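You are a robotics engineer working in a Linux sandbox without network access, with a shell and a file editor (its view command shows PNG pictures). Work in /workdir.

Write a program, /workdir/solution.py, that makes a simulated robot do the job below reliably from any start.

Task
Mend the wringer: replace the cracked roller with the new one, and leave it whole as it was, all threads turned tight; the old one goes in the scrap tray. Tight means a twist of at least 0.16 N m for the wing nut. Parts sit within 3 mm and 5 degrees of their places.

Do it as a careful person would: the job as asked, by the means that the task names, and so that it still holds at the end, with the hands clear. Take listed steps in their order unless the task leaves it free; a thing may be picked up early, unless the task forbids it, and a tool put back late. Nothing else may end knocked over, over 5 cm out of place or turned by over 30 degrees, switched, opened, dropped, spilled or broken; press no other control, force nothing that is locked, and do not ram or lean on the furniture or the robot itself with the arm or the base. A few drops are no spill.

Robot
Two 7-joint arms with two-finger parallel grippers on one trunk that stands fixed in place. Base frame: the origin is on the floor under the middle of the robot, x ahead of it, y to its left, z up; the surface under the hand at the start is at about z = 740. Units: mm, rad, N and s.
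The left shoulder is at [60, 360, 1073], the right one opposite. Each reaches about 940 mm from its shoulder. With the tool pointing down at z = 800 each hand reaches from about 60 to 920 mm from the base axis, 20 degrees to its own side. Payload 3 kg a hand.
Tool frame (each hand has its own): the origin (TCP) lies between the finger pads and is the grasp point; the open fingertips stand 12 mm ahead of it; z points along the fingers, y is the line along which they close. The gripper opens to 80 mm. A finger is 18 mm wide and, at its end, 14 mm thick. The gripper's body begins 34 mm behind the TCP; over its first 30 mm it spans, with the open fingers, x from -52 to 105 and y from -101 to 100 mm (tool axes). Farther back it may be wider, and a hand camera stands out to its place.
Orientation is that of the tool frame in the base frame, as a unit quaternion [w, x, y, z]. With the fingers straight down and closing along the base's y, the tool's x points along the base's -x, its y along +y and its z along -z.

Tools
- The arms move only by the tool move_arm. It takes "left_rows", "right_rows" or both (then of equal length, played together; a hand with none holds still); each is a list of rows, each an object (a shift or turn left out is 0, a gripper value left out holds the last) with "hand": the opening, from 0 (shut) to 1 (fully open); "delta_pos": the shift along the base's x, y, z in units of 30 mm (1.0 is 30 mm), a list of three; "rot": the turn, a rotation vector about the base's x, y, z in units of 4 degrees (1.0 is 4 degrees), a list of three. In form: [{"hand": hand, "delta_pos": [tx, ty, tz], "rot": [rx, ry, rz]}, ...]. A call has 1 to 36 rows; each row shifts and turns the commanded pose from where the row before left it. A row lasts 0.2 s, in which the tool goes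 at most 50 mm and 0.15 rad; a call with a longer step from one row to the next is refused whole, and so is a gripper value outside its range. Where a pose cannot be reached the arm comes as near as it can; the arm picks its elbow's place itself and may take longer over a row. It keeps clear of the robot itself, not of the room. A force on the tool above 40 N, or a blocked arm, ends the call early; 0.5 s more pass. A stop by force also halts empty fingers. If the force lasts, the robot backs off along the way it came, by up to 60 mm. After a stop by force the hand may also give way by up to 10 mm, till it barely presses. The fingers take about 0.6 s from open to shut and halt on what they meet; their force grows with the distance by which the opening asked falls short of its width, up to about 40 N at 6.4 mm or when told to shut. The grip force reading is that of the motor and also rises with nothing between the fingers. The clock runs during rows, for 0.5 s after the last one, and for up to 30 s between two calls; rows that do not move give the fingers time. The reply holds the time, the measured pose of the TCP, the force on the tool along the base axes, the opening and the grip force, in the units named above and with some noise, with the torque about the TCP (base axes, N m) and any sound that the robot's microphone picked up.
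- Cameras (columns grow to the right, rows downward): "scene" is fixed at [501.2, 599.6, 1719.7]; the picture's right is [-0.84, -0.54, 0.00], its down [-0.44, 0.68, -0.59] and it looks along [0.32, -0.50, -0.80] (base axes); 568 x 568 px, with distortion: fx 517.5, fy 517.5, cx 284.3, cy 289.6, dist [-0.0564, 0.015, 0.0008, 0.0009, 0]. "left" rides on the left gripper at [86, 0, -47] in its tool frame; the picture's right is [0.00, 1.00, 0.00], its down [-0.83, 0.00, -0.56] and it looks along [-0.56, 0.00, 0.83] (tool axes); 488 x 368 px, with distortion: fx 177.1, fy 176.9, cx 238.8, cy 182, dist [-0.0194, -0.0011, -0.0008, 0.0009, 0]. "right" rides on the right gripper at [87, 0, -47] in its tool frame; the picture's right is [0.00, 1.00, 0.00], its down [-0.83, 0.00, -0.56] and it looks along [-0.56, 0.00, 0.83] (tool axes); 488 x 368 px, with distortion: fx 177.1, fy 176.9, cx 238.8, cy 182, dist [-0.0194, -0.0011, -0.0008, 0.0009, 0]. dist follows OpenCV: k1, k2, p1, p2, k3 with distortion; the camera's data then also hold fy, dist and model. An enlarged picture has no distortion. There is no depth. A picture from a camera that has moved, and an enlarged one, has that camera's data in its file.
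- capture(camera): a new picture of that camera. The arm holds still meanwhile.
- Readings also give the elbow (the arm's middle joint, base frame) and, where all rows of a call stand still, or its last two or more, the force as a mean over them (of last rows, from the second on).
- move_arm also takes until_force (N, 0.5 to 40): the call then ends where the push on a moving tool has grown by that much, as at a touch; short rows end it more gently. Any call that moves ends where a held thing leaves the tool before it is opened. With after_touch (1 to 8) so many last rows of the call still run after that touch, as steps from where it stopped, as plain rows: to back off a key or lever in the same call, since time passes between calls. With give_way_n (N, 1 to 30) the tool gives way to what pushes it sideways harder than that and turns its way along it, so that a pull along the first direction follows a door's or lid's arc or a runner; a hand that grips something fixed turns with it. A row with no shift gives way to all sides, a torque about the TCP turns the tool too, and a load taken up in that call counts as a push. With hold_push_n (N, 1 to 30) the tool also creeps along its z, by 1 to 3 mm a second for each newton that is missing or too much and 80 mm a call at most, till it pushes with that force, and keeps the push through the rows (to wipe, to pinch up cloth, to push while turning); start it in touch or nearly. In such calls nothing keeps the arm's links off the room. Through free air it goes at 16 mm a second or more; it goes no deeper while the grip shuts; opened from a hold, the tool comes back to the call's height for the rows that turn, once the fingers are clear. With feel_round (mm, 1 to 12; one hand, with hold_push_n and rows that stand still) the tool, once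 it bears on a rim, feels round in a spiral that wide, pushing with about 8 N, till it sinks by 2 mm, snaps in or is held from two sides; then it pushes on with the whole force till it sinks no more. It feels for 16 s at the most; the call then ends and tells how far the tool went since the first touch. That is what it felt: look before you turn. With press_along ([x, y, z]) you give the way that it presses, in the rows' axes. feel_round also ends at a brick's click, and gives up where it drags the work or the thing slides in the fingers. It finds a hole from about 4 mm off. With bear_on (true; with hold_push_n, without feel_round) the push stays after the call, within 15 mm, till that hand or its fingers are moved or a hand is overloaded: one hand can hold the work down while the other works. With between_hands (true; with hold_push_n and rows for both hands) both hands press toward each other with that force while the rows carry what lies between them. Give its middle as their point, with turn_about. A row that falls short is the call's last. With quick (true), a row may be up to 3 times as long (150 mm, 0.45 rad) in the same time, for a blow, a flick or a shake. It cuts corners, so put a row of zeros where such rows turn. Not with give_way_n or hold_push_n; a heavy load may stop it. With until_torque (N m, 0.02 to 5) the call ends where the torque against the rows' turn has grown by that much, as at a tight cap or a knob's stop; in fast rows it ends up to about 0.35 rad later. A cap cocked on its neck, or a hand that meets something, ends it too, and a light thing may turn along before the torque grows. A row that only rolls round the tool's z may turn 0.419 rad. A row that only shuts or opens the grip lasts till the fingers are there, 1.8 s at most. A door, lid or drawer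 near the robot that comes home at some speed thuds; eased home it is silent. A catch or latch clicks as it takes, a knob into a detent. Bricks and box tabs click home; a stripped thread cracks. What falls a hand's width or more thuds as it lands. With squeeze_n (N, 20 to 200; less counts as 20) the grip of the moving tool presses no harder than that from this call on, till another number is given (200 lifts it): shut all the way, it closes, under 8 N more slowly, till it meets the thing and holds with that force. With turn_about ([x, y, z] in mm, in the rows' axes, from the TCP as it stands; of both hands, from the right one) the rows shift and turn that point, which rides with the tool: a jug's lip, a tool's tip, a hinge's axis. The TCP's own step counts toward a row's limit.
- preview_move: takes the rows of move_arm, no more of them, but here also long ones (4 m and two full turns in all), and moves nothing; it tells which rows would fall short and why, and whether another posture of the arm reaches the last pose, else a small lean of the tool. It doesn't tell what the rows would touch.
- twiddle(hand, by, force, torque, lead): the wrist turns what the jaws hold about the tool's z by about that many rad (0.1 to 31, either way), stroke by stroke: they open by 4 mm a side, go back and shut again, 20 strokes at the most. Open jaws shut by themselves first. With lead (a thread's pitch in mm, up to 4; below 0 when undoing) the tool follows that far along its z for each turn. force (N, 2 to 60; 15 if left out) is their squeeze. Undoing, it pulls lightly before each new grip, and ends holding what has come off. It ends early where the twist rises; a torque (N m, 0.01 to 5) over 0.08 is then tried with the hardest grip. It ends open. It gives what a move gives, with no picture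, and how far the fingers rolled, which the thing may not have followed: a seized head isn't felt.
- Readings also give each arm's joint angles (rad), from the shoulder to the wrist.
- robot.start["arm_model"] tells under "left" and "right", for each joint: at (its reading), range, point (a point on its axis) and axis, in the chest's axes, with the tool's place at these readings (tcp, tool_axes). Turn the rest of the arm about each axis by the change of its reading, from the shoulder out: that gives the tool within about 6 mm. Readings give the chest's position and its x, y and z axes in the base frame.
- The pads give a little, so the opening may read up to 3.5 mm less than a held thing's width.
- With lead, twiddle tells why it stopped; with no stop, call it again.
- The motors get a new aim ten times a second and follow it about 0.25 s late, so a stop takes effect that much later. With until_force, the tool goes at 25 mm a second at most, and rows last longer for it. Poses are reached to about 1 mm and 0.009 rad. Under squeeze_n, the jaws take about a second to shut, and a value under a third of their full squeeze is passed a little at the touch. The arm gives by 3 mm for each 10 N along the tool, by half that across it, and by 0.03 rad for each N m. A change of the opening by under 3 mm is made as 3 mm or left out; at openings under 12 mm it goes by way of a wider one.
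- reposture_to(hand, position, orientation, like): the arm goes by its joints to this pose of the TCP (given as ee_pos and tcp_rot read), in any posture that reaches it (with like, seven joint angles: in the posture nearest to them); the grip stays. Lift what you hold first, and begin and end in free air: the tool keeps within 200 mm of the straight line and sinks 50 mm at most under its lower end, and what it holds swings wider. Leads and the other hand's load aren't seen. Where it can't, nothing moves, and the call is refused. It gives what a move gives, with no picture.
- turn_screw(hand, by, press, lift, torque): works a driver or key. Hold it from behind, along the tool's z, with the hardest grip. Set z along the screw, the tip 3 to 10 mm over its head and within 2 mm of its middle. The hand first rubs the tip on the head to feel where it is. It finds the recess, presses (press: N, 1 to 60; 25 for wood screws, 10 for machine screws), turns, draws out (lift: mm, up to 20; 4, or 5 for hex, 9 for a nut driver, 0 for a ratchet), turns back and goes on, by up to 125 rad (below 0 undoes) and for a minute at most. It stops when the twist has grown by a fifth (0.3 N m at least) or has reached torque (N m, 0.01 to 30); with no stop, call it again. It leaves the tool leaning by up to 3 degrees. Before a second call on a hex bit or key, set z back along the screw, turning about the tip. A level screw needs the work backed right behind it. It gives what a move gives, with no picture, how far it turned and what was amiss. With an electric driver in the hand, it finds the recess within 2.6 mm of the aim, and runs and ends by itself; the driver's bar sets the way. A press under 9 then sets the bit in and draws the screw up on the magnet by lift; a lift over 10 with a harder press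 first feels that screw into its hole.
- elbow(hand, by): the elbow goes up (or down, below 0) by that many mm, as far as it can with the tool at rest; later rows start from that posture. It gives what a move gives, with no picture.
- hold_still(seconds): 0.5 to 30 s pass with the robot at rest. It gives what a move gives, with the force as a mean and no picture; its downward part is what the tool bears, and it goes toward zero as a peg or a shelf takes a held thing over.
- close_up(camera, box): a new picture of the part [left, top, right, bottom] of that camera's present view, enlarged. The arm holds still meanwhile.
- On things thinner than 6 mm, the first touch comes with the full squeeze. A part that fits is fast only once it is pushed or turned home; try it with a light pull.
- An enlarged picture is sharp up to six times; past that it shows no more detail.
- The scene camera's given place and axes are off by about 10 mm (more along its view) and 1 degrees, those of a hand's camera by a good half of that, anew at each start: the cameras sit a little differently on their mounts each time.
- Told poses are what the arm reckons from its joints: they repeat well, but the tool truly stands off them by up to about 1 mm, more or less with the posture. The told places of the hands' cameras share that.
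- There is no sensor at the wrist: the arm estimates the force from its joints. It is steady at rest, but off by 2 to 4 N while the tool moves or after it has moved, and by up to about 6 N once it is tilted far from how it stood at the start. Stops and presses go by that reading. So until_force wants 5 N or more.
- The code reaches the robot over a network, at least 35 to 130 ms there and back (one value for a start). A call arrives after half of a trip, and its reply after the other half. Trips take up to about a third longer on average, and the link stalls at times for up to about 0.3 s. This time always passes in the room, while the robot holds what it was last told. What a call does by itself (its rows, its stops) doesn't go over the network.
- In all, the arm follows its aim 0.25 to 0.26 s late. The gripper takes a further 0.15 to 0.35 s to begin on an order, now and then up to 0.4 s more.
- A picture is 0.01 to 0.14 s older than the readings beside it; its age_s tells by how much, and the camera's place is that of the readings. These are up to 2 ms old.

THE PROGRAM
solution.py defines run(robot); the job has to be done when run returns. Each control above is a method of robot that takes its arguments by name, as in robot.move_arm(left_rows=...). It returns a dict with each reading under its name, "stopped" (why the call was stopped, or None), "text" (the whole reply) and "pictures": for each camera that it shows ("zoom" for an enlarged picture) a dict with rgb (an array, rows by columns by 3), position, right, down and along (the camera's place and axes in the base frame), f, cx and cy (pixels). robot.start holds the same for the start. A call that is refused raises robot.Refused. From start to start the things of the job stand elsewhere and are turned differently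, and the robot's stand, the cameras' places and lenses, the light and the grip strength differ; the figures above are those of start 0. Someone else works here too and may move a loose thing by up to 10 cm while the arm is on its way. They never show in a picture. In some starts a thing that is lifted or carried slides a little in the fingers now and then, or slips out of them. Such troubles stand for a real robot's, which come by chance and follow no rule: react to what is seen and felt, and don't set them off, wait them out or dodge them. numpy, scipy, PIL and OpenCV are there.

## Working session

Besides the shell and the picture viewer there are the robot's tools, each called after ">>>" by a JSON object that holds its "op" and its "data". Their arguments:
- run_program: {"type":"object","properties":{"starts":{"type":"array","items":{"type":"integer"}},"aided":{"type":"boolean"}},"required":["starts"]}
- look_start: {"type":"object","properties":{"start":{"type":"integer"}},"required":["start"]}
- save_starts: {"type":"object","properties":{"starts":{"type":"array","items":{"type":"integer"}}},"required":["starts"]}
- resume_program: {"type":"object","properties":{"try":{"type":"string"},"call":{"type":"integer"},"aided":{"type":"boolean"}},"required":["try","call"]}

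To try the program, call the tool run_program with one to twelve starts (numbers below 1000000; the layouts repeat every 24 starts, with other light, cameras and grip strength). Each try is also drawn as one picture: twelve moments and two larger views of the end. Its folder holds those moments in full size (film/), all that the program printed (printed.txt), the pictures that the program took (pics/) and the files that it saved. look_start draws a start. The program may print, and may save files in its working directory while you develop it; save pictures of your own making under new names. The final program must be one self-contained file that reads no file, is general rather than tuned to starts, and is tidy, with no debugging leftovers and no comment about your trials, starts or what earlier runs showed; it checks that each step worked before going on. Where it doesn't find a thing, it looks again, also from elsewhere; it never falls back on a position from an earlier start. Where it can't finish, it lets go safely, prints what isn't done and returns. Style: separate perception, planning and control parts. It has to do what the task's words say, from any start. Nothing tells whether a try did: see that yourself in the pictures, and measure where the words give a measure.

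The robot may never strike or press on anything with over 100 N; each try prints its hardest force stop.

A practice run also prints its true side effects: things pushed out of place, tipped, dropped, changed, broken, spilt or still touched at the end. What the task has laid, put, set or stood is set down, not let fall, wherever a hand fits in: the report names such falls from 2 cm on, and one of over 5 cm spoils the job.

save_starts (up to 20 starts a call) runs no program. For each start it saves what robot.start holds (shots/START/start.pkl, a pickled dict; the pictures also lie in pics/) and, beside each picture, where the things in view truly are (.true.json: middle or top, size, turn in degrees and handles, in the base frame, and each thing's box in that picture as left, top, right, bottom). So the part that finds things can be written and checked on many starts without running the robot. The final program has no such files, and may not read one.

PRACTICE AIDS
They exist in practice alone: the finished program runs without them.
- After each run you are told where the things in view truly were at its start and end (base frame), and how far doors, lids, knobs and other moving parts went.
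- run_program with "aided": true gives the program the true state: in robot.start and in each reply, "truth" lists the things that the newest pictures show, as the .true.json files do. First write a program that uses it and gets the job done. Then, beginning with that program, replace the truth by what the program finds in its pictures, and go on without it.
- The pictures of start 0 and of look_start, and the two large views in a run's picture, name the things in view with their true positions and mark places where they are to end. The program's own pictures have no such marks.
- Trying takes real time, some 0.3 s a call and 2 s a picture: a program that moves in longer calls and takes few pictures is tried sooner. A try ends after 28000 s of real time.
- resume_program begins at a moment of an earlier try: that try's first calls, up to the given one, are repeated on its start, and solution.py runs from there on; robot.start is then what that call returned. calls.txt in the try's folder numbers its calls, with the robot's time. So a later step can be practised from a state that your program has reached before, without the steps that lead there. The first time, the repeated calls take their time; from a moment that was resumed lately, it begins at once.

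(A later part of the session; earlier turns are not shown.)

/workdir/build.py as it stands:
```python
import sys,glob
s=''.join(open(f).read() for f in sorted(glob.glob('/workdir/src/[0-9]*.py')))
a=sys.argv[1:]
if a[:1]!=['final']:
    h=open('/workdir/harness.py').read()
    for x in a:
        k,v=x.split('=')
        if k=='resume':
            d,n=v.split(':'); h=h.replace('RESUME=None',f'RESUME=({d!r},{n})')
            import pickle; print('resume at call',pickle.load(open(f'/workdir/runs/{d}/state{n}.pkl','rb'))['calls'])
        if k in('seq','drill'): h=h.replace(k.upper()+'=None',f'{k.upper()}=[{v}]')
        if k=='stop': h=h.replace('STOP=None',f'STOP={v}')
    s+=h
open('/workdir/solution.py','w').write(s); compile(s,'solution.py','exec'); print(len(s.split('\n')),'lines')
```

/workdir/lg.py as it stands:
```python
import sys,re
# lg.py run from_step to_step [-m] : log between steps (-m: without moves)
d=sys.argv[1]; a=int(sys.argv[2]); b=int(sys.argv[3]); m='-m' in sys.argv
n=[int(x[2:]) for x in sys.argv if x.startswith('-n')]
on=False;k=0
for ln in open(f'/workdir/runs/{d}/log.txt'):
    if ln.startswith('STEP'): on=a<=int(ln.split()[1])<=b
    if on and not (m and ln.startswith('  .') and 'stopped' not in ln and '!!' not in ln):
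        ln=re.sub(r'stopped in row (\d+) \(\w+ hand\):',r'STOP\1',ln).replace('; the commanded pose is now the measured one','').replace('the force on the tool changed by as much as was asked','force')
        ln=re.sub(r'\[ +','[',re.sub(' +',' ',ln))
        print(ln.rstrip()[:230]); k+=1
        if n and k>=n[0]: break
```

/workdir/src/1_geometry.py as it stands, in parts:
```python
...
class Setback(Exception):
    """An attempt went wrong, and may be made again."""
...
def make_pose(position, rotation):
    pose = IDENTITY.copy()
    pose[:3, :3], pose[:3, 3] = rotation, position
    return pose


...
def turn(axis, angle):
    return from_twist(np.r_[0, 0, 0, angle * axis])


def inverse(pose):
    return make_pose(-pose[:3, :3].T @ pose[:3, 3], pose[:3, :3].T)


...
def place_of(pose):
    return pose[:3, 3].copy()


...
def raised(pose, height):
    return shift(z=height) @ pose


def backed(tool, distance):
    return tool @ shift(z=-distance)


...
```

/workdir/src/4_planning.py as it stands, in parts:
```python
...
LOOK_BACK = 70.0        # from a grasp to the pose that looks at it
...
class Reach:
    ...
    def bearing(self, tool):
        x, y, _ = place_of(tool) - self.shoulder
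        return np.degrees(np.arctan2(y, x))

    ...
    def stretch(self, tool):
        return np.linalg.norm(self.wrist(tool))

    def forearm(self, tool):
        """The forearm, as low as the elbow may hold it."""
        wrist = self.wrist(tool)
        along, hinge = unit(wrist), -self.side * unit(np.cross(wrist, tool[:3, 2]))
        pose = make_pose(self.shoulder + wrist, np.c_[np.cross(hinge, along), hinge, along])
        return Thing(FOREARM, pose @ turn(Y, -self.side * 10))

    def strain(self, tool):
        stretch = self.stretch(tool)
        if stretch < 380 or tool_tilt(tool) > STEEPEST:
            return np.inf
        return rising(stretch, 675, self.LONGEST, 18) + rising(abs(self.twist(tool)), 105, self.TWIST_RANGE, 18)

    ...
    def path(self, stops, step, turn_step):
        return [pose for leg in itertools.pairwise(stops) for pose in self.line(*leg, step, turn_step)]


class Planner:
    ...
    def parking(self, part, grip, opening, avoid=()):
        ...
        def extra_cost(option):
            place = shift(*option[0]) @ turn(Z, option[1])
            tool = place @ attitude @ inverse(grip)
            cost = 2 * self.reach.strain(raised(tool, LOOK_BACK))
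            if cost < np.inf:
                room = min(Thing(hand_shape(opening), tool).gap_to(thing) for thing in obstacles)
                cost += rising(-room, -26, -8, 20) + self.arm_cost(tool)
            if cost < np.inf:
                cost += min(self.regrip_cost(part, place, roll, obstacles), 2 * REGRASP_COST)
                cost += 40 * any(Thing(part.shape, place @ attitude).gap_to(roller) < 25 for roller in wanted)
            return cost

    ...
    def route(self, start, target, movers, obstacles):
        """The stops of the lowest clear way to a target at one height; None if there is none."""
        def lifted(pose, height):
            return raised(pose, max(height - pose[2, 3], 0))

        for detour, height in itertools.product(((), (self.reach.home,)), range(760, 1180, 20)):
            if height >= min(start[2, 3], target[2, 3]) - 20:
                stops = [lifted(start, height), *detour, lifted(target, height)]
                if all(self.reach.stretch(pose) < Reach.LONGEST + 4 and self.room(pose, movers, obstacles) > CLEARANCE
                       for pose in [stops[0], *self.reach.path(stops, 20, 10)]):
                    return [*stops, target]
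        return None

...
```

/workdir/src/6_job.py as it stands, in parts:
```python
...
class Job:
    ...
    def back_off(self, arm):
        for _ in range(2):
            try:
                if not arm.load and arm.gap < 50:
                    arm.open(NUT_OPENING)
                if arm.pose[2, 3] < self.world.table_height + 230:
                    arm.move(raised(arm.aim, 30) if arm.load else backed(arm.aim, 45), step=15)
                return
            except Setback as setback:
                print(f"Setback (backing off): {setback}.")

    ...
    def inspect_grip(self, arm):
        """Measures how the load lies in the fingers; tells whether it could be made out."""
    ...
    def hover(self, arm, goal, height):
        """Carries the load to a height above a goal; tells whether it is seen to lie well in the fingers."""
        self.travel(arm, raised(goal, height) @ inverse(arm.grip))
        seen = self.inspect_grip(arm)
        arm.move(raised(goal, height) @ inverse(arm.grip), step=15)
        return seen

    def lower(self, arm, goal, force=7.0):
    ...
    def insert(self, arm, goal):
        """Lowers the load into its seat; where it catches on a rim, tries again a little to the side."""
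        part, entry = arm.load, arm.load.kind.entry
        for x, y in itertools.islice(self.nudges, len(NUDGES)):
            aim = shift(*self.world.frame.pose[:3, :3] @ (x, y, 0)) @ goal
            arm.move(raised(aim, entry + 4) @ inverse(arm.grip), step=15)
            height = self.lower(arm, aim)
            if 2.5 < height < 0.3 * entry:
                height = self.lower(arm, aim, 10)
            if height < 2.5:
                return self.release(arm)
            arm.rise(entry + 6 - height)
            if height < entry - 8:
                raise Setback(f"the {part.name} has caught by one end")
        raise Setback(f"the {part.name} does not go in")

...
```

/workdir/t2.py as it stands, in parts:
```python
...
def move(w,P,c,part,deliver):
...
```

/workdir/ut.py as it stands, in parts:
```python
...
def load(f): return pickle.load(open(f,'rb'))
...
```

```bash
cd /workdir; cp -r src old/src_v6; python3 - <<'E'
import sys; sys.path.insert(0,'/workdir'); from ed import *
sub('4','''    def forearm(self, tool):''','''    def eased(self, tool):
        """The pose tilted about the fingers, as little as will bring the wrist well within reach."""
        axis = turn(Z, self.bearing(tool))[:3, 1]
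        poses = (make_pose(place_of(tool), (turn(axis, -tilt) @ tool)[:3, :3]) for tilt in range(0, 41, 2))
        return next((pose for pose in poses if self.stretch(pose) < self.LONGEST - 4), tool)

    def can_leave(self, tool):
        """Whether the tool can both take a pose and withdraw from it."""
        return all(self.stretch(backed(tool, back)) < self.LONGEST + 4 for back in (0, LOOK_BACK))

    def forearm(self, tool):''')
sub('4','''                stops = [lifted(start, height), *detour, lifted(target, height)]
''','''                stops = [self.reach.eased(lifted(start, height)), *detour, lifted(target, height)]
''')
sub('4','''            cost = 2 * self.reach.strain(raised(tool, LOOK_BACK))
''','''            cost = self.reach.strain(raised(tool, LOOK_BACK)) + self.reach.strain(backed(tool, LOOK_BACK))
''')
sub('6','''                    arm.move(raised(arm.aim, 30) if arm.load else backed(arm.aim, 45), step=15)
''','''                    arm.move(arm.reach.eased(raised(arm.aim, 30) if arm.load else backed(arm.aim, 45)), step=15)
''')
sub('6','''        seen = self.inspect_grip(arm)
        arm.move(''','''        seen = self.inspect_grip(arm)
        if not arm.reach.can_leave(goal @ inverse(arm.grip)):
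            raise Setback(f"the {arm.load.name} has turned too far in the fingers")
        arm.move(''')
sub('6','''        part, entry = arm.load, arm.load.kind.entry
''','''        part, entry, grip = arm.load, arm.load.kind.entry, arm.grip
''')
sub('6','''            arm.move(raised(aim, entry + 4) @ inverse(arm.grip), step=15)
''','''            arm.move(raised(aim, entry + 4) @ inverse(grip), step=15)
''')
sub('6','''            if height < entry - 8:
                raise Setback(f"the {part.name} has caught by one end")
''','''            if height < entry - 4 and not (self.inspect_grip(arm) and np.allclose(arm.grip, grip)):
                raise Setback(f"the {part.name} caught by one end and turned in the fingers")
''')
E
python3 build.py resume=042_start122:5 stop=7
```

```text
resume at call 236
2236 lines
```

>>> {"op": "resume_program", "data": {"try": "042_start122", "call": 236}}

```text
start 122: the program ran to its end; ended at 529 s after 55 calls; force stops 0; side effects: none; picture: runs/043_start122/film.png
truly, at the start (base frame, mm): new roller middle [576.0, 403.0, 762.0], turned -85.0 degrees; bearing yoke middle [770.0, 50.0, 875.0], turned -90.0 degrees; pressure bar middle [770.0, 50.0, 906.0], turned -90.0 degrees; wing nut middle [770.0, 184.0, 926.0], turned -90.0 degrees; wing nut middle [770.0, -84.0, 926.0], turned -90.0 degrees; cracked roller middle [770.0, 50.0, 844.0], turned -90.0 degrees; scrap top [773.0, -282.0, 744.0], turned 5.0 degrees
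truly, at the end (base frame, mm): new roller middle [771.0, 51.0, 844.0], turned -90.0 degrees; bearing yoke middle [616.0, 30.0, 763.0], turned -90.0 degrees; pressure bar middle [795.0, 546.0, 748.0], turned -15.0 degrees; wing nut middle [662.0, 210.0, 751.0], turned 150.0 degrees; wing nut middle [675.0, -152.0, 751.0], turned 0.0 degrees; cracked roller middle [775.0, -278.0, 766.0], turned 5.0 degrees; scrap top [773.0, -282.0, 744.0], turned 5.0 degrees; wringer crank middle [770.0, 32.0, 797.0], turned to -0.0 degrees (shut 0.0, open 360.0); scrap tray middle [773.0, -282.0, 752.0], turned 5.0 degrees
truly, parts that move: wringer crank turns from 0 (shut) to 360 (open) degrees: 0 at the start, -0.1 to 0 on the way, -0 at the end
Setback (put the cracked roller in the scrap tray): the cracked roller has turned too far in the fingers.
The wringer is mended.
```

```bash
cd /workdir; python3 lg.py 043_start122 5 5 | cut -c1-135 | sed -n '12,40p'; python3 build.py
```

```text
 .247 t444 r n25 [771.7 61.3 920.5] y90.0 F[0. -1.8 -3.5] Tz-0.19 g44.5 j7=-0.72
 fit3 inspect_grip roller q=0.95 [773.1 49.0 919.3|92.0 p7.0 r-24.0] from [772.2 48.9 920.0|90.0 p0.4 r-24.1] n5 0.5s
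 .249 t454 r n36 [763.5 -269.7 822.8] y24.6 F[-0.1 0.3 -4.9] Tz-0.09 g43.2 j7=-0.17
 .250 t455 r n5 [786.3 -282. 805.8] y6.4 F[-0.7 -1.1 -4.8] Tz0.06 g43.2 j7=0.01
 fit4 inspect_grip roller q=0.94 [775.1 -283.3 800.7|6.6 p16.3 r-0.1] from [774.2 -283.4 806.0|5.4 p-0.5 r-0.2] n5 0.3s
Setback (put the cracked roller in the scrap tray): the cracked roller has turned too far in the fingers.
 .252 t457 l n1 [560.1 400.1 1090.6] y-0.2 F[1.1 2.5 1.1] Tz0.01 g54.1 j7=-0.08
 .253 t458 r n4 [786. -281.8 836. ] y6.4 F[0.6 -1.1 -5.1] Tz0.05 g43.2 j7=0.01
 .254 t466 r n35 [761.3 -283.2 807.5] y-175.3 F[-0.2 -1.8 -5.8] Tz0.02 g43.2 j7=-2.50
 fit5 inspect_grip roller q=0.99 [774.5 -282.1 807.0|-175.4 p-0.1 r-0.0] from [774.4 -282.1 806.3|-175.1 p0.7 r-0.0] n5 0.3s
 .256 t468 r n2 [761.1 -283.6 808.9] y-174.9 F[-1. -2.9 -4.6] Tz0.01 g43.2 j7=-2.50
 fit6 confirm tray q=0.99 [773.0 -282.3 739.8|4.9 p-0.8 r0.2] from [772.5 -282.0 740.4|5.2 p-0.6 r0.2] n1 0.0s
 .258 t469 r n2 [761.1 -284.1 801.5] y-174.9 F[0.6 -2.3 -6.6] Tz0.01 g43.2 j7=-2.50
 .259 t472 r n16 [761.8 -283.9 768.1] y-174.9 F[-0.1 -0.4 -4.1] Tz0.08 g43.2 j7=-2.46 STOP14 force; the commanded pose now lies on the 
 .260 t473 r n1 [762. -284. 768.4] y-174.9 F[0.4 -1. -0.9] Tz0.08 g55.4 j7=-2.46
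 .261 t475 r n6 [733.5 -286.6 832.8] y-174.9 F[0.3 -1.2 -0.8] Tz-0.09 g55.4 j7=-2.48
 fit7 confirm roller q=0.97 [775.6 -277.5 767.2|-174.9 p-0.2 r0.2] from [773.8 -282.5 766.2|-174.8 p0.5 r0.1] n2 0.1s
 fit8 confirm tray q=0.87 [774.2 -282.3 739.6|4.7 p-1.1 r0.1] from [773.0 -282.3 739.8|4.9 p-0.8 r0.2] n1 0.1s
 done [775.6 -277.5 767.2|-174.9 p-0.2 r0.2] truth []
2236 lines
```

>>> {"op": "run_program", "data": {"starts": [108,109,110,111,112,113,114,115,116,117,118,119]}}

```text
start 108: the program ran to its end; ended at 1138 s after 597 calls; force stops 0; side effects: none; picture: runs/044_start108/film.png
truly, at the start (base frame, mm): new roller middle [850.0, 290.0, 770.0], turned -81.0 degrees; bearing yoke middle [770.0, 50.0, 875.0], turned -90.0 degrees; pressure bar middle [770.0, 50.0, 906.0], turned -90.0 degrees; wing nut middle [770.0, 184.0, 926.0], turned -90.0 degrees; wing nut middle [770.0, -84.0, 926.0], turned -90.0 degrees; cracked roller middle [770.0, 50.0, 844.0], turned -90.0 degrees; scrap top [853.0, -316.0, 744.0], turned -5.0 degrees
truly, at the end (base frame, mm): new roller middle [771.0, 50.0, 844.0], turned -90.0 degrees; bearing yoke middle [770.0, 50.0, 874.0], turned -90.0 degrees; pressure bar middle [770.0, 50.0, 905.0], turned -90.0 degrees; wing nut middle [770.0, 184.0, 926.0], turned 38.0 degrees; wing nut middle [770.0, -84.0, 926.0], turned 161.0 degrees; cracked roller middle [845.0, -314.0, 766.0], turned -4.0 degrees; scrap top [854.0, -316.0, 744.0], turned -5.0 degrees
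truly, parts that move: wringer crank turns from 0 (shut) to 360 (open) degrees: 0 at the start, -0.2 to 0 on the way, -0.2 at the end
Setback (screw on the right wing nut): the right wing nut slipped out of the fingers.
The wringer is mended.

start 109: the program ran to its end; ended at 765 s after 438 calls; force stops 0; side effects: wr nut0 on the floor; picture: runs/044_start109/film.png
truly, at the start (base frame, mm): new roller middle [639.0, 444.0, 767.0], turned 134.0 degrees; bearing yoke middle [720.0, 100.0, 875.0], turned -90.0 degrees; pressure bar middle [720.0, 100.0, 906.0], turned -90.0 degrees; wing nut middle [720.0, 234.0, 926.0], turned -90.0 degrees; wing nut middle [720.0, -34.0, 926.0], turned -90.0 degrees; cracked roller middle [720.0, 100.0, 844.0], turned -90.0 degrees; scrap top [736.0, -223.0, 744.0], turned -14.0 degrees; wringer crank middle [720.0, 82.0, 797.0], turned to 0.0 degrees (shut 0.0, open 360.0); scrap tray middle [736.0, -223.0, 752.0], turned -14.0 degrees
truly, at the end (base frame, mm): new roller middle [719.0, 100.0, 844.0], turned 90.0 degrees; bearing yoke middle [721.0, 99.0, 875.0], turned -90.0 degrees; pressure bar middle [721.0, 99.0, 906.0], turned -90.0 degrees; wing nut middle [-124.0, 326.0, 9.0], turned 57.0 degrees; wing nut middle [639.0, -386.0, 751.0], turned -75.0 degrees; cracked roller middle [737.0, -225.0, 766.0], turned 164.0 degrees; scrap top [736.0, -223.0, 744.0], turned -15.0 degrees; scrap tray middle [736.0, -223.0, 752.0], turned -15.0 degrees
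truly, parts that move: wringer crank turns from 0 (shut) to 360 (open) degrees: 0 at the start, -0.7 to 0 on the way, -0.7 at the end
Setback (screw on the left wing nut): the left wing nut is not seen on its stud.
Stopped: the left wing nut is nowhere in sight. Not done: screw on the left wing nut; screw on the right wing nut; tighten the left wing nut; tighten the right wing nut; tighten the left wing nut; che

start 110: the program ran to its end; ended at 1102 s after 613 calls; force stops 0; side effects: none; picture: runs/044_start110/film.png
truly, at the start (base frame, mm): new roller middle [638.0, 41.0, 762.0], turned 97.0 degrees; bearing yoke middle [720.0, -100.0, 875.0], turned -90.0 degrees; pressure bar middle [720.0, -100.0, 906.0], turned -90.0 degrees; wing nut middle [720.0, 34.0, 926.0], turned -90.0 degrees; wing nut middle [720.0, -234.0, 926.0], turned -90.0 degrees; cracked roller middle [720.0, -100.0, 844.0], turned -90.0 degrees; scrap top [688.0, -405.0, 744.0], turned -16.0 degrees
truly, at the end (base frame, mm): new roller middle [721.0, -100.0, 844.0], turned 90.0 degrees; bearing yoke middle [720.0, -99.0, 874.0], turned 90.0 degrees; pressure bar middle [720.0, -99.0, 905.0], turned -90.0 degrees; wing nut middle [720.0, 34.0, 926.0], turned 53.0 degrees; wing nut middle [720.0, -234.0, 926.0], turned 179.0 degrees; cracked roller middle [689.0, -406.0, 766.0], turned 163.0 degrees; scrap top [688.0, -406.0, 744.0], turned -16.0 degrees; scrap tray middle [688.0, -406.0, 752.0], turned -16.0 degrees; wringer crank middle [720.0, -118.0, 797.0], turned to 0.5 degrees (shut 0.0, open 360.0)
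truly, parts that move: wringer crank turns from 0 (shut) to 360 (open) degrees: 0 at the start, 0 to 0.5 on the way, 0.5 at the end
Setback (fit the new roller): stopped in row 17 (right hand): the held thing left the tool; the commanded pose is now the measured one.
Setback (backing off): the new roller slipped out of the fingers.
TRACE make_room ['new roller']
Setback (fit the bearing yoke): the fingers met something beside the bearing yoke.
The wringer is mended.

start 111: the program ran to its end; ended at 1057 s after 580 calls; force stops 1, the hardest at 40 N; side effects: none; picture: runs/044_start111/film.png
truly, at the start (base frame, mm): new roller middle [629.0, 483.0, 762.0], turned 73.0 degrees; bearing yoke middle [720.0, 50.0, 875.0], turned -90.0 degrees; pressure bar middle [720.0, 50.0, 906.0], turned -90.0 degrees; wing nut middle [720.0, 184.0, 926.0], turned -90.0 degrees; wing nut middle [720.0, -84.0, 926.0], turned -90.0 degrees; cracked roller middle [720.0, 50.0, 844.0], turned -90.0 degrees; scrap top [841.0, -309.0, 744.0], turned -17.0 degrees; wringer crank middle [720.0, 32.0, 797.0], turned to 0.0 degrees (shut 0.0, open 360.0)
truly, at the end (base frame, mm): new roller middle [721.0, 50.0, 844.0], turned 90.0 degrees; bearing yoke middle [720.0, 50.0, 875.0], turned -90.0 degrees; pressure bar middle [719.0, 50.0, 906.0], turned -90.0 degrees; wing nut middle [720.0, 184.0, 926.0], turned 35.0 degrees; wing nut middle [720.0, -84.0, 926.0], turned -36.0 degrees; cracked roller middle [839.0, -307.0, 766.0], turned -16.0 degrees; scrap top [841.0, -309.0, 744.0], turned -17.0 degrees
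truly, parts that move: wringer crank turns from 0 (shut) to 360 (open) degrees: 0 at the start, -0.4 to 0 on the way, -0.3 at the end
Setback (screw on the left wing nut): stopped in row 6 (left hand): the force on the tool passed its limit at 40 N (the readings are from after the stop); the commanded pose is now the measured one.
The wringer is mended.

start 112: the program ran to its end; ended at 1126 s after 633 calls; force stops 0; side effects: none; picture: runs/044_start112/film.png
truly, at the start (base frame, mm): new roller middle [725.0, 363.0, 769.0], turned 81.0 degrees; bearing yoke middle [720.0, -50.0, 875.0], turned -90.0 degrees; pressure bar middle [720.0, -50.0, 906.0], turned -90.0 degrees; wing nut middle [720.0, 84.0, 926.0], turned -90.0 degrees; wing nut middle [720.0, -184.0, 926.0], turned -90.0 degrees; cracked roller middle [720.0, -50.0, 844.0], turned -90.0 degrees; scrap top [771.0, -373.0, 744.0], turned 24.0 degrees
truly, at the end (base frame, mm): new roller middle [721.0, -50.0, 844.0], turned 90.0 degrees; bearing yoke middle [719.0, -50.0, 875.0], turned -90.0 degrees; pressure bar middle [720.0, -50.0, 906.0], turned -90.0 degrees; wing nut middle [720.0, 84.0, 926.0], turned -149.0 degrees; wing nut middle [720.0, -184.0, 926.0], turned -64.0 degrees; cracked roller middle [771.0, -372.0, 766.0], turned -156.0 degrees; scrap top [771.0, -373.0, 744.0], turned 24.0 degrees; scrap tray middle [771.0, -373.0, 752.0], turned 24.0 degrees
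truly, parts that move: wringer crank turns from 0 (shut) to 360 (open) degrees: 0 at the start, 0 to 0 on the way, -0 at the end
Setback (take off the left wing nut): the left wing nut slipped out of the fingers.
Setback (screw on the left wing nut): the left wing nut slipped out of the fingers.
The wringer is mended.

start 113: the program ran to its end; ended at 1064 s after 598 calls; force stops 0; side effects: none; picture: runs/044_start113/film.png
truly, at the start (base frame, mm): new roller middle [670.0, 128.0, 762.0], turned -7.0 degrees; bearing yoke middle [720.0, -100.0, 875.0], turned -90.0 degrees; pressure bar middle [720.0, -100.0, 906.0], turned -90.0 degrees; wing nut middle [720.0, 34.0, 926.0], turned -90.0 degrees; wing nut middle [720.0, -234.0, 926.0], turned -90.0 degrees; cracked roller middle [720.0, -100.0, 844.0], turned -90.0 degrees; scrap top [712.0, -394.0, 744.0], turned 8.0 degrees; wringer crank middle [720.0, -118.0, 797.0], turned to 0.0 degrees (shut 0.0, open 360.0)
truly, at the end (base frame, mm): new roller middle [721.0, -99.0, 844.0], turned -90.0 degrees; bearing yoke middle [720.0, -99.0, 875.0], turned -90.0 degrees; pressure bar middle [719.0, -100.0, 906.0], turned -90.0 degrees; wing nut middle [720.0, 34.0, 926.0], turned -102.0 degrees; wing nut middle [720.0, -234.0, 926.0], turned 143.0 degrees; cracked roller middle [713.0, -394.0, 766.0], turned 8.0 degrees; scrap top [713.0, -395.0, 744.0], turned 8.0 degrees; scrap tray middle [713.0, -395.0, 752.0], turned 8.0 degrees; wringer crank middle [720.0, -118.0, 797.0], turned to -0.0 degrees (shut 0.0, open 360.0)
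truly, parts that move: wringer crank turns from 0 (shut) to 360 (open) degrees: 0 at the start, -0.1 to 0 on the way, -0 at the end
Setback (screw on the left wing nut): the left wing nut slipped out of the fingers.
The wringer is mended.

start 114: the program ran to its end; ended at 1309 s after 717 calls; force stops 0; side effects: none; picture: runs/044_start114/film.png
truly, at the start (base frame, mm): new roller middle [574.0, 314.0, 762.0], turned 87.0 degrees; bearing yoke middle [720.0, -50.0, 875.0], turned -90.0 degrees; pressure bar middle [720.0, -50.0, 906.0], turned -90.0 degrees; wing nut middle [720.0, 84.0, 926.0], turned -90.0 degrees; wing nut middle [720.0, -184.0, 926.0], turned -90.0 degrees; cracked roller middle [720.0, -50.0, 844.0], turned -90.0 degrees; scrap top [795.0, -366.0, 744.0], turned -5.0 degrees
truly, at the end (base frame, mm): new roller middle [720.0, -51.0, 844.0], turned 90.0 degrees; bearing yoke middle [721.0, -51.0, 875.0], turned -90.0 degrees; pressure bar middle [720.0, -49.0, 906.0], turned -90.0 degrees; wing nut middle [720.0, 84.0, 926.0], turned 30.0 degrees; wing nut middle [720.0, -184.0, 926.0], turned 129.0 degrees; cracked roller middle [797.0, -366.0, 766.0], turned 176.0 degrees; scrap top [795.0, -366.0, 744.0], turned -5.0 degrees; scrap tray middle [795.0, -366.0, 752.0], turned -5.0 degrees
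truly, parts that move: wringer crank turns from 0 (shut) to 360 (open) degrees: 0 at the start, -0.3 to 0 on the way, -0.3 at the end
Setback (take off the bearing yoke): stopped in row 10 (right hand): the held thing left the tool; the commanded pose is now the measured one.
Setback (backing off): the bearing yoke slipped out of the fingers.
Setback (fit the bearing yoke): the bearing yoke slipped out of the fingers.
Setback (screw on the right wing nut): the right wing nut slipped out of the fingers.
Setback (screw on the right wing nut): the thread of the right wing nut did not catch.
The wringer is mended.

start 115: the program ran to its end; ended at 530 s after 328 calls; force stops 0; side effects: wr old is still touched; picture: runs/044_start115/film.png
truly, at the start (base frame, mm): new roller middle [705.0, 256.0, 768.0], turned 165.0 degrees; bearing yoke middle [770.0, -50.0, 875.0], turned -90.0 degrees; pressure bar middle [770.0, -50.0, 906.0], turned -90.0 degrees; wing nut middle [770.0, 84.0, 926.0], turned -90.0 degrees; wing nut middle [770.0, -184.0, 926.0], turned -90.0 degrees; cracked roller middle [770.0, -50.0, 844.0], turned -90.0 degrees; scrap top [773.0, -372.0, 744.0], turned -11.0 degrees
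truly, at the end (base frame, mm): new roller middle [705.0, 256.0, 768.0], turned 165.0 degrees; bearing yoke middle [628.0, -71.0, 763.0], turned -90.0 degrees; pressure bar middle [797.0, -514.0, 748.0], turned 165.0 degrees; wing nut middle [651.0, 122.0, 751.0], turned 120.0 degrees; wing nut middle [675.0, -537.0, 751.0], turned -75.0 degrees; cracked roller middle [561.0, -95.0, 984.0], turned -100.0 degrees; scrap top [773.0, -372.0, 744.0], turned -11.0 degrees; wringer crank middle [770.0, -68.0, 797.0], turned to 0.0 degrees (shut 0.0, open 360.0); scrap tray middle [773.0, -372.0, 752.0], turned -11.0 degrees
truly, parts that move: wringer crank turns from 0 (shut) to 360 (open) degrees: 0 at the start, 0 to 0 on the way, 0 at the end
The right hand could not withdraw: no room on the table for the cracked roller.
Stopped: the scrap tray is nowhere in sight. Not done: put the cracked roller in the scrap tray; fit the new roller; fit the bearing yoke; fit the pressure bar; screw on the left wing nut; screw on th

start 116: the program ran to its end; ended at 1087 s after 569 calls; force stops 0; side effects: none; picture: runs/044_start116/film.png
truly, at the start (base frame, mm): new roller middle [636.0, 220.0, 767.0], turned -30.0 degrees; bearing yoke middle [720.0, -100.0, 875.0], turned -90.0 degrees; pressure bar middle [720.0, -100.0, 906.0], turned -90.0 degrees; wing nut middle [720.0, 34.0, 926.0], turned -90.0 degrees; wing nut middle [720.0, -234.0, 926.0], turned -90.0 degrees; cracked roller middle [720.0, -100.0, 844.0], turned -90.0 degrees; scrap top [694.0, -395.0, 744.0], turned -16.0 degrees
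truly, at the end (base frame, mm): new roller middle [721.0, -99.0, 844.0], turned -90.0 degrees; bearing yoke middle [720.0, -99.0, 874.0], turned -90.0 degrees; pressure bar middle [720.0, -99.0, 905.0], turned -90.0 degrees; wing nut middle [720.0, 34.0, 926.0], turned 51.0 degrees; wing nut middle [720.0, -234.0, 926.0], turned 103.0 degrees; cracked roller middle [697.0, -395.0, 766.0], turned 164.0 degrees; scrap top [694.0, -395.0, 744.0], turned -16.0 degrees; scrap tray middle [694.0, -395.0, 752.0], turned -16.0 degrees; wringer crank middle [720.0, -118.0, 797.0], turned to 0.1 degrees (shut 0.0, open 360.0)
truly, parts that move: wringer crank turns from 0 (shut) to 360 (open) degrees: 0 at the start, -0.1 to 0.1 on the way, 0.1 at the end
Setback (fit the pressure bar): the pressure bar caught by one end and turned in the fingers.
The wringer is mended.

start 117: the program ran to its end; ended at 1079 s after 597 calls; force stops 0; side effects: none; picture: runs/044_start117/film.png
truly, at the start (base frame, mm): new roller middle [684.0, 89.0, 762.0], turned 22.0 degrees; bearing yoke middle [720.0, -100.0, 875.0], turned -90.0 degrees; pressure bar middle [720.0, -100.0, 906.0], turned -90.0 degrees; wing nut middle [720.0, 34.0, 926.0], turned -90.0 degrees; wing nut middle [720.0, -234.0, 926.0], turned -90.0 degrees; cracked roller middle [720.0, -100.0, 844.0], turned -90.0 degrees; scrap top [753.0, -436.0, 744.0], turned 10.0 degrees
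truly, at the end (base frame, mm): new roller middle [720.0, -101.0, 844.0], turned 90.0 degrees; bearing yoke middle [720.0, -100.0, 875.0], turned -90.0 degrees; pressure bar middle [720.0, -100.0, 906.0], turned -90.0 degrees; wing nut middle [720.0, 34.0, 926.0], turned 26.0 degrees; wing nut middle [720.0, -234.0, 926.0], turned 153.0 degrees; cracked roller middle [751.0, -437.0, 766.0], turned -170.0 degrees; scrap top [753.0, -436.0, 744.0], turned 10.0 degrees; scrap tray middle [753.0, -436.0, 752.0], turned 10.0 degrees; wringer crank middle [720.0, -118.0, 797.0], turned to -0.2 degrees (shut 0.0, open 360.0)
truly, parts that move: wringer crank turns from 0 (shut) to 360 (open) degrees: 0 at the start, -0.2 to 0 on the way, -0.2 at the end
TRACE slide_clear ['left', 'new roller', 44]
Setback (screw on the right wing nut): the fingers missed the right wing nut.
The wringer is mended.

start 118: the program ran to its end; ended at 1035 s after 559 calls; force stops 1, the hardest at 40 N; side effects: none; picture: runs/044_start118/film.png
truly, at the start (base frame, mm): new roller middle [811.0, 281.0, 770.0], turned -166.0 degrees; bearing yoke middle [720.0, -50.0, 875.0], turned -90.0 degrees; pressure bar middle [720.0, -50.0, 906.0], turned -90.0 degrees; wing nut middle [720.0, 84.0, 926.0], turned -90.0 degrees; wing nut middle [720.0, -184.0, 926.0], turned -90.0 degrees; cracked roller middle [720.0, -50.0, 844.0], turned -90.0 degrees; scrap top [712.0, -391.0, 744.0], turned -28.0 degrees
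truly, at the end (base frame, mm): new roller middle [721.0, -49.0, 844.0], turned -90.0 degrees; bearing yoke middle [721.0, -50.0, 874.0], turned -90.0 degrees; pressure bar middle [720.0, -51.0, 905.0], turned -90.0 degrees; wing nut middle [720.0, 84.0, 926.0], turned 29.0 degrees; wing nut middle [720.0, -184.0, 926.0], turned -2.0 degrees; cracked roller middle [714.0, -393.0, 766.0], turned 151.0 degrees; scrap top [713.0, -392.0, 744.0], turned -28.0 degrees; scrap tray middle [713.0, -392.0, 752.0], turned -28.0 degrees
truly, parts that move: wringer crank turns from 0 (shut) to 360 (open) degrees: 0 at the start, -0.1 to 0.1 on the way, 0.1 at the end
Setback (screw on the right wing nut): stopped in row 6 (right hand): the force on the tool passed its limit at 40 N (the readings are from after the stop); the commanded pose is now the measured one.
The wringer is mended.

start 119: the program ran to its end; ended at 1175 s after 686 calls; force stops 0; side effects: none; picture: runs/044_start119/film.png
truly, at the start (base frame, mm): new roller middle [790.0, 278.0, 770.0], turned 0.0 degrees; bearing yoke middle [720.0, -50.0, 875.0], turned -90.0 degrees; pressure bar middle [720.0, -50.0, 906.0], turned -90.0 degrees; wing nut middle [720.0, 84.0, 926.0], turned -90.0 degrees; wing nut middle [720.0, -184.0, 926.0], turned -90.0 degrees; cracked roller middle [720.0, -50.0, 844.0], turned -90.0 degrees; scrap top [788.0, -403.0, 744.0], turned -1.0 degrees; wringer crank middle [720.0, -68.0, 797.0], turned to 0.0 degrees (shut 0.0, open 360.0)
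truly, at the end (base frame, mm): new roller middle [719.0, -50.0, 844.0], turned -90.0 degrees; bearing yoke middle [720.0, -50.0, 875.0], turned -90.0 degrees; pressure bar middle [721.0, -51.0, 906.0], turned -90.0 degrees; wing nut middle [720.0, 84.0, 926.0], turned 32.0 degrees; wing nut middle [720.0, -184.0, 926.0], turned -24.0 degrees; cracked roller middle [790.0, -402.0, 766.0], turned 179.0 degrees; scrap top [789.0, -403.0, 744.0], turned -1.0 degrees; scrap tray middle [789.0, -403.0, 752.0], turned -1.0 degrees
truly, parts that move: wringer crank turns from 0 (shut) to 360 (open) degrees: 0 at the start, -1 to 0 on the way, -1 at the end
Setback (put the cracked roller in the scrap tray): preview_move was refused: the rows must be a list of 1 to 36 entries.
Setback (put the cracked roller in the scrap tray): the tray was not under the cracked roller.
The wringer is mended.
```

```bash
cd /workdir; python3 lg.py 044_start109 9 9 | cut -c1-150 | head -32; for s in 111 118; do grep -n -B14 -A16 "passed its limit" runs/044_start$s/log.txt | head -34 | sed 's/  */ /g' | cut -c1-150; echo; done
```

```text
STEP 9 screw on the left wing nut call 348 t=608.4
 .349 t613 r n17 [559.8 -399.1 1090.5] y-0.0 F[0.3 1.5 0.9] Tz-0.04 g55.2 j7=-0.07
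 .350 t615 l n1 [718.9 98.1 980.2] y-90.0 F[-0.5 0.3 0. ] Tz0.07 g39.6 j7=-1.00
 .351 t618 l n11 [604.1 272.3 821.6] y-60.5 F[-1.1 -0.6 -0.6] Tz0.03 g39.6 j7=-0.67
 fit66 confirm nut q=0.96 [603.7 272.4 749.3|-60.2 p0.1 r-0.5] from [604.2 272.3 749.4|-60.3 p-0.1 r-0.1] n1 0.1s
 .353 t619 l n4 [603.6 272.1 783.5] y-60.5 F[0.5 -0.3 -1. ] Tz0.16 g39.6 j7=-0.63
 .354 t623 l n14 [604. 272.3 752.2] y-60.2 F[-1.7 0.9 1. ] Tz0.02 g39.6 j7=-0.61 STOP14 force; the commanded pose now lies on the row's line, as far a
 .355 t624 l n2 [603.2 272.8 753.4] y-60.2 F[-1.8 0.1 0.7] Tz0.02 g39.6 j7=-0.61
 .356 t625 l n1 [603.2 272.8 753.4] y-60.2 F[-1.6 0.1 0.6] Tz0.04 g17.0 j7=-0.61
 .357 t628 l n12 [602.8 272.9 777.7] y-60.2 F[-1.2 0.3 -1.2] Tz-0.13 g17.0 j7=-0.63
 fit67 inspect_grip nut q=0.93 [603.3 271.0 774.4|-60.4 p0.4 r-0.5] from [603.6 272.0 773.7|-60.3 p0.1 r-0.6] n3 0.5s
 .359 t637 l n34 [718. 231.9 952.7] y78.8 F[-1.1 -0.3 -1.1] Tz0.07 g17.0 j7=1.56
 fit68 inspect_grip nut q=0.98 [718.4 232.4 949.5|78.6 p-0.3 r-0.2] from [718.5 232.5 949.4|78.6 p0.1 r-0.3] n3 0.4s
 .361 t638 l n2 [717.9 232. 952.5] y79.3 F[-1.6 -0.6 -1.1] Tz0.01 g17.0 j7=1.57
 .362 t641 l n14 [718.2 231.3 935.1] y79.3 F[-0.3 0.8 -1.7] Tz0.05 g16.1 j7=1.57 STOP9 force; the commanded pose now lies on the row's line, as far al
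 .363 t648 l n35 [720.4 232. 935.7] y168.7 F[-1.4 -0.9 2.2] Tz-0.03 g16.1 j7=-2.83
 .364 t649 l n2 [720.5 232.4 938.1] y168.9 F[-1.5 -0.8 -1.2] Tz-0.10 g16.1 j7=-2.84
 .365 t650 l n1 [720.5 232.4 935.3] y168.9 F[-1.9 -0.5 2.7] Tz0.00 g16.1 j7=-2.83
 .366 t651 l n1 [720.5 232.2 934.4] y168.9 F[-0.5 0.3 0.1] Tz0.07 g54.1 j7=-2.83
 .367 t653 l n4 [720.1 231.8 974.2] y168.9 F[-0.7 2.6 -0.8] Tz-0.01 g54.1 j7=-2.86 !!heard: thud
 .368 t655 l n9 [719.1 232.6 983.6] y-146.0 F[-1.5 0. -0.1] Tz0.01 g54.1 j7=-2.13
 .370 t657 l n8 [719.2 232.6 984.2] y34.6 F[-0.4 -0.3 -0.8] Tz0.04 g54.1 j7=0.85
 fit69 take_hold nut q=0.23 [719.7 231.7 930.2|-145.9 p0.2 r0.1] from [719.2 232.5 932.0|168.7 p0.0 r0.0] n6 1.3s
Setback (screw on the left wing nut): the left wing nut is not seen on its stud.
 .373 t661 l n9 [646.8 229.2 982.9] y-0.0 F[-0.7 0.7 -1.4] Tz0.00 g54.1 j7=0.26
 fit70 sightings nut q=0.13 [725.4 230.3 924.1|75.5 p-1.6 r1.1] from [720.5 233.3 925.1|89.9 p0.0 r0.1] n1 0.1s
 fit71 sightings nut q=0.14 [714.6 238.4 932.3|84.7 p3.9 r0.8] from [720.5 233.3 932.1|89.9 p0.0 r0.1] n1 0.1s
 fit72 sightings nut q=0.12 [721.0 234.8 924.9|149.6 p-0.7 r0.1] from [720.5 233.3 925.1|149.9 p0.1 r-0.0] n1 0.1s
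 fit73 sightings nut q=0.16 [716.1 235.4 930.8|155.6 p5.0 r1.0] from [720.5 233.3 932.1|149.9 p0.1 r-0.0] n1 0.2s
 fit74 sightings nut q=0.20 [723.8 240.2 925.5|-160.1 p0.1 r-0.4] from [720.5 233.3 925.1|-150.1 p0.0 r-0.1] n1 0.1s
 fit75 sightings nut q=0.14 [715.2 236.4 935.3|-176.8 p-0.3 r-1.2] from [720.5 233.3 932.1|-150.1 p0.0 r-0.1] n1 0.1s
 .377 t667 l n14 [703.4 303.4 982.6] y-80.1 F[-0.9 0.6 -1.4] Tz0.06 g54.1 j7=-1.09
354-STEP 9 screw on the left wing nut call 357 t=623.4
355- .358 t630 r n16 [ 559.6 -400. 1089. ] y-0.0 F[-2.3 -1.2 1.4] Tz-0.05 g45.6 j7=-0.07 
356- .359 t631 l n1 [ 707.6 224.9 1015.7] y-85.1 F[0.5 0.4 2.6] Tz0.05 g40.0 j7=-1.46 
357- .360 t634 l n14 [604.6 174.5 822.6] y-27.4 F[ 0.1 -0.9 1.9] Tz0.06 g40.0 j7=-0.14 
358- fit68 confirm nut q=0.93 [604.9 173.6 750.7|-27.3 p-0.1 r-0.1] from [604.6 173.4 750.6|-27.3 p-0.2 r-0.1] n1 0.1s
359- .362 t636 l n4 [604.9 173.9 784.5] y-27.5 F[-0.6 -0.1 1.5] Tz-0.01 g40.0 j7=-0.14 
360- .363 t639 l n14 [605.1 173.4 752.5] y-27.0 F[ 0.7 -0.2 1.3] Tz0.13 g40.0 j7=-0.13 stopped in row 14 (left hand): the force on the tool changed by
361- .364 t640 l n2 [605.2 173.5 753.6] y-27.0 F[0.5 0.4 0.7] Tz0.12 g40.0 j7=-0.13 
362- .365 t642 l n1 [605.2 173.5 753.5] y-27.0 F[0.7 0.7 0.5] Tz0.12 g17.2 j7=-0.13 
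363- .366 t644 l n12 [605.1 174. 777.8] y-27.0 F[-0.3 -1.7 0.4] Tz-0.08 g17.2 j7=-0.13 
364- fit69 inspect_grip nut q=0.95 [605.0 173.4 775.3|-27.4 p0.5 r-0.4] from [604.4 174.0 775.2|-27.3 p-0.1 r-0.1] n3 0.5s
365- .368 t651 l n24 [718.1 184.2 954. ] y75.0 F[0.6 0.4 1.4] Tz-0.09 g17.2 j7=1.46 
366- fit70 inspect_grip nut q=0.98 [717.3 184.8 951.1|74.7 p-0.4 r-0.2] from [717.3 184.8 951.2|74.5 p0.1 r-0.3] n3 0.4s
367- .370 t653 l n2 [718.9 183.8 953.6] y75.0 F[ 0.2 -0.3 0.8] Tz-0.13 g17.2 j7=1.47 
368: .371 t654 l n14 [719.9 183.8 936.3] y74.8 F[ 0.6 -0.6 -0.8] Tz-0.13 g16.1 j7=1.46 stopped in row 6 (left hand): the force on the tool passed its 
369:Setback (screw on the left wing nut): stopped in row 6 (left hand): the force on the tool passed its limit at 40 N (the readings are from after th
370- .372 t656 l n4 [719.5 184.1 967.6] y75.0 F[0.3 0.5 2.6] Tz-0.04 g16.1 j7=1.48 
371- .373 t657 r n1 [ 559.9 -399.6 1089. ] y-0.0 F[-1.7 -1.3 2.4] Tz0.09 g53.8 j7=-0.07 
372- .374 t658 l n4 [719. 183.8 954.8] y75.0 F[-1.2 0.4 0.4] Tz0.03 g16.1 j7=1.47 
373- fit71 inspect_grip nut q=0.96 [718.8 185.6 949.6|53.4 p-0.1 r0.2] from [718.4 184.4 952.2|74.7 p0.0 r0.3] n3 0.4s
374- .376 t660 l n4 [719.8 182.4 957.7] y96.2 F[ 0.1 -1.3 1. ] Tz0.00 g16.1 j7=1.82 
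375- .377 t663 l n14 [720.3 182.6 938. ] y96.6 F[ 0.1 -0.2 2. ] Tz-0.08 g16.1 j7=1.82 stopped in row 8 (left hand): the force on the tool changed by a
376- .378 t670 l n35 [721.8 184.6 937.5] y-173.6 F[ 6. 1.1 -0.7] Tz0.04 g16.1 j7=-2.59 
377- .379 t671 l n2 [721.8 184.6 937.5] y-173.6 F[ 7.8 0.9 -6.1] Tz0.03 g16.1 j7=-2.59 
378- .380 t672 l n1 [721.8 184.6 937.5] y-173.6 F[ 6.2 1.5 -1. ] Tz0.05 g16.1 j7=-2.59 
379- .381 t674 l n1 [721.9 184.7 937.5] y-173.7 F[0.9 0.5 1.3] Tz0.02 g54.0 j7=-2.59 
380- .382 t675 l n4 [720.5 183.7 977.5] y-173.7 F[-0.1 0.2 0.1] Tz0.01 g54.0 j7=-2.61 
381- .383 t677 l n7 [718.5 183.9 985.9] y-150.0 F[ 0.4 -1.8 1.6] Tz0.03 g54.0 j7=-2.22 
382- .385 t679 l n8 [718.9 183.9 985.5] y30.3 F[1.5 0.3 2.4] Tz0.00 g54.0 j7=0.77 
383- fit72 take_hold nut q=0.98 [719.3 184.0 932.3|164.4 p0.2 r-0.3] from [719.2 184.2 932.0|164.9 p0.0 r0.0] n6 1.4s
384- .387 t683 l n7 [719.3 183.8 962.2] y-15.6 F[ 1.6 -0.2 0.7] Tz-0.02 g54.0 j7=0.01 
385- .388 t686 l n14 [719.5 183.5 929.8] y-15.5 F[0.2 1.5 1.1] Tz-0.05 g54.0 j7=0.02 

396- .398 t721 l n24 [ 560.1 399.7 1088.7] y0.2 F[ 0.6 1. -0.5] Tz0.09 g54.1 j7=-0.07 
397- .399 t722 r n1 [ 559.6 -400.8 1090.2] y0.2 F[ 0.4 0.2 -0.3] Tz0.10 g39.6 j7=-0.07 
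398- .400 t725 r n12 [ 603.1 -147.2 820.3] y-14.5 F[2.6 1.4 1. ] Tz0.18 g39.6 j7=0.61 
399- fit70 confirm nut q=0.94 [603.4 -146.8 748.7|164.9 p-0.0 r-0.3] from [603.5 -146.3 748.6|165.2 p-0.0 r-0.4] n1 0.1s
400- .402 t726 r n4 [ 603.4 -146.7 782.5] y-14.9 F[ 1.2 -0.3 -0.4] Tz0.06 g39.6 j7=0.62 
401- .403 t730 r n14 [ 603.1 -146.6 752.5] y-14.9 F[0.6 0.9 0.9] Tz0.10 g39.6 j7=0.61 stopped in row 14 (right hand): the force on the tool changed by
402- .404 t731 r n2 [ 603.1 -147. 752.9] y-14.9 F[1.7 1.1 0.2] Tz0.02 g39.6 j7=0.61 
403- .405 t732 r n1 [ 603.3 -147.6 753.1] y-15.1 F[ 0.2 1.1 -0.7] Tz0.10 g17.0 j7=0.62 
404- .406 t735 r n12 [ 603.2 -147.4 778.2] y-15.1 F[ 1. -0.2 1.6] Tz0.00 g17.0 j7=0.62 
405- fit71 inspect_grip nut q=0.95 [603.8 -148.2 774.4|165.0 p-0.5 r-0.3] from [603.1 -147.7 773.9|164.9 p0.0 r-0.3] n3 0.4s
406- .408 t744 r n36 [ 673.8 -185.1 949.5] y-165.1 F[ 0.1 1.2 -0.6] Tz0.10 g17.0 j7=-2.94 
407- .409 t746 r n4 [ 719.7 -185.7 952.5] y-165.2 F[ 1.5 -0.5 0.1] Tz-0.18 g17.0 j7=-2.96 
408- fit72 inspect_grip nut q=0.98 [718.8 -186.4 949.4|15.0 p-0.8 r-0.1] from [718.9 -186.5 949.4|15.0 p-0.5 r0.1] n3 0.4s
409- .411 t747 r n2 [ 719.8 -184.2 953.6] y-165.2 F[-0.5 -0.2 -0.8] Tz-0.08 g17.0 j7=-2.96 
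410: .412 t749 r n14 [ 719.4 -182.7 936.9] y-164.9 F[0.5 0.2 1.5] Tz-0.01 g16.9 j7=-2.95 stopped in row 6 (right hand): the force on the tool passed i
411:Setback (screw on the right wing nut): stopped in row 6 (right hand): the force on the tool passed its limit at 40 N (the readings are from after 
412- .413 t750 r n4 [ 718.8 -182.2 966.4] y-164.9 F[ 3.1 -0.6 -0.2] Tz-0.12 g16.9 j7=-2.96 
413- .414 t752 r n4 [ 720.7 -183.4 953.6] y-165.1 F[0.5 1.4 2.7] Tz-0.14 g16.9 j7=-2.95 
414- fit73 inspect_grip nut q=0.98 [719.8 -183.9 949.8|20.2 p0.2 r0.0] from [719.9 -183.9 950.1|15.2 p-0.3 r-0.1] n3 0.4s
415- .416 t753 r n2 [ 720.6 -182.9 954. ] y-170.1 F[2.6 1.1 0.3] Tz0.02 g16.9 j7=-2.87 
416- .417 t756 r n14 [ 720.6 -182.5 935.4] y-170.1 F[2.2 2.5 0.4] Tz0.19 g16.0 j7=-2.86 stopped in row 8 (right hand): the force on the tool changed b
417- .418 t763 r n35 [ 720.3 -182.9 933.7] y-80.3 F[ 1.2 1.6 -1.7] Tz0.05 g16.0 j7=1.55 
418- .419 t764 r n2 [ 720.3 -182.9 933.7] y-80.3 F[ 2.4 1.8 -11.2] Tz0.04 g16.0 j7=1.55 
419- .420 t765 r n1 [ 720.3 -182.9 933.7] y-80.3 F[-0.4 0.9 -4. ] Tz0.06 g16.0 j7=1.55 
420- .421 t767 r n1 [ 720.3 -182.9 933.8] y-80.2 F[1.9 0.8 1.3] Tz0.10 g54.0 j7=1.55 
421- .422 t768 r n4 [ 720.3 -183.3 974.9] y-80.2 F[ 2.4 0.2 -1.3] Tz0.07 g54.0 j7=1.56 
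422- .423 t771 r n10 [ 720.1 -184.1 983.4] y-30.1 F[ 0.4 0.8 -0.4] Tz-0.02 g54.0 j7=0.74 
423- .425 t773 r n8 [ 720.8 -183.8 983.3] y150.6 F[ 0. -0.9 -0.3] Tz0.01 g54.0 j7=-2.25 
424- fit74 take_hold nut q=0.98 [720.1 -183.2 931.1|124.2 p0.2 r-0.3] from [720.0 -183.0 929.6|104.9 p0.0 r0.0] n6 1.4s
425- .427 t776 r n5 [ 720.5 -183.4 959.4] y124.5 F[2.7 0.3 0.4] Tz0.15 g54.0 j7=-1.81 
426- .428 t779 r n13 [ 720.5 -182.9 927.3] y124.2 F[ 1.9 -1. -0.3] Tz0.03 g54.0 j7=-1.80 
427- .429 t780 r n1 [ 720.5 -183.3 927.7] y124.2 F[ 2.3 0.7 -0.3] Tz0.01 g17.2 j7=-1.80 
```

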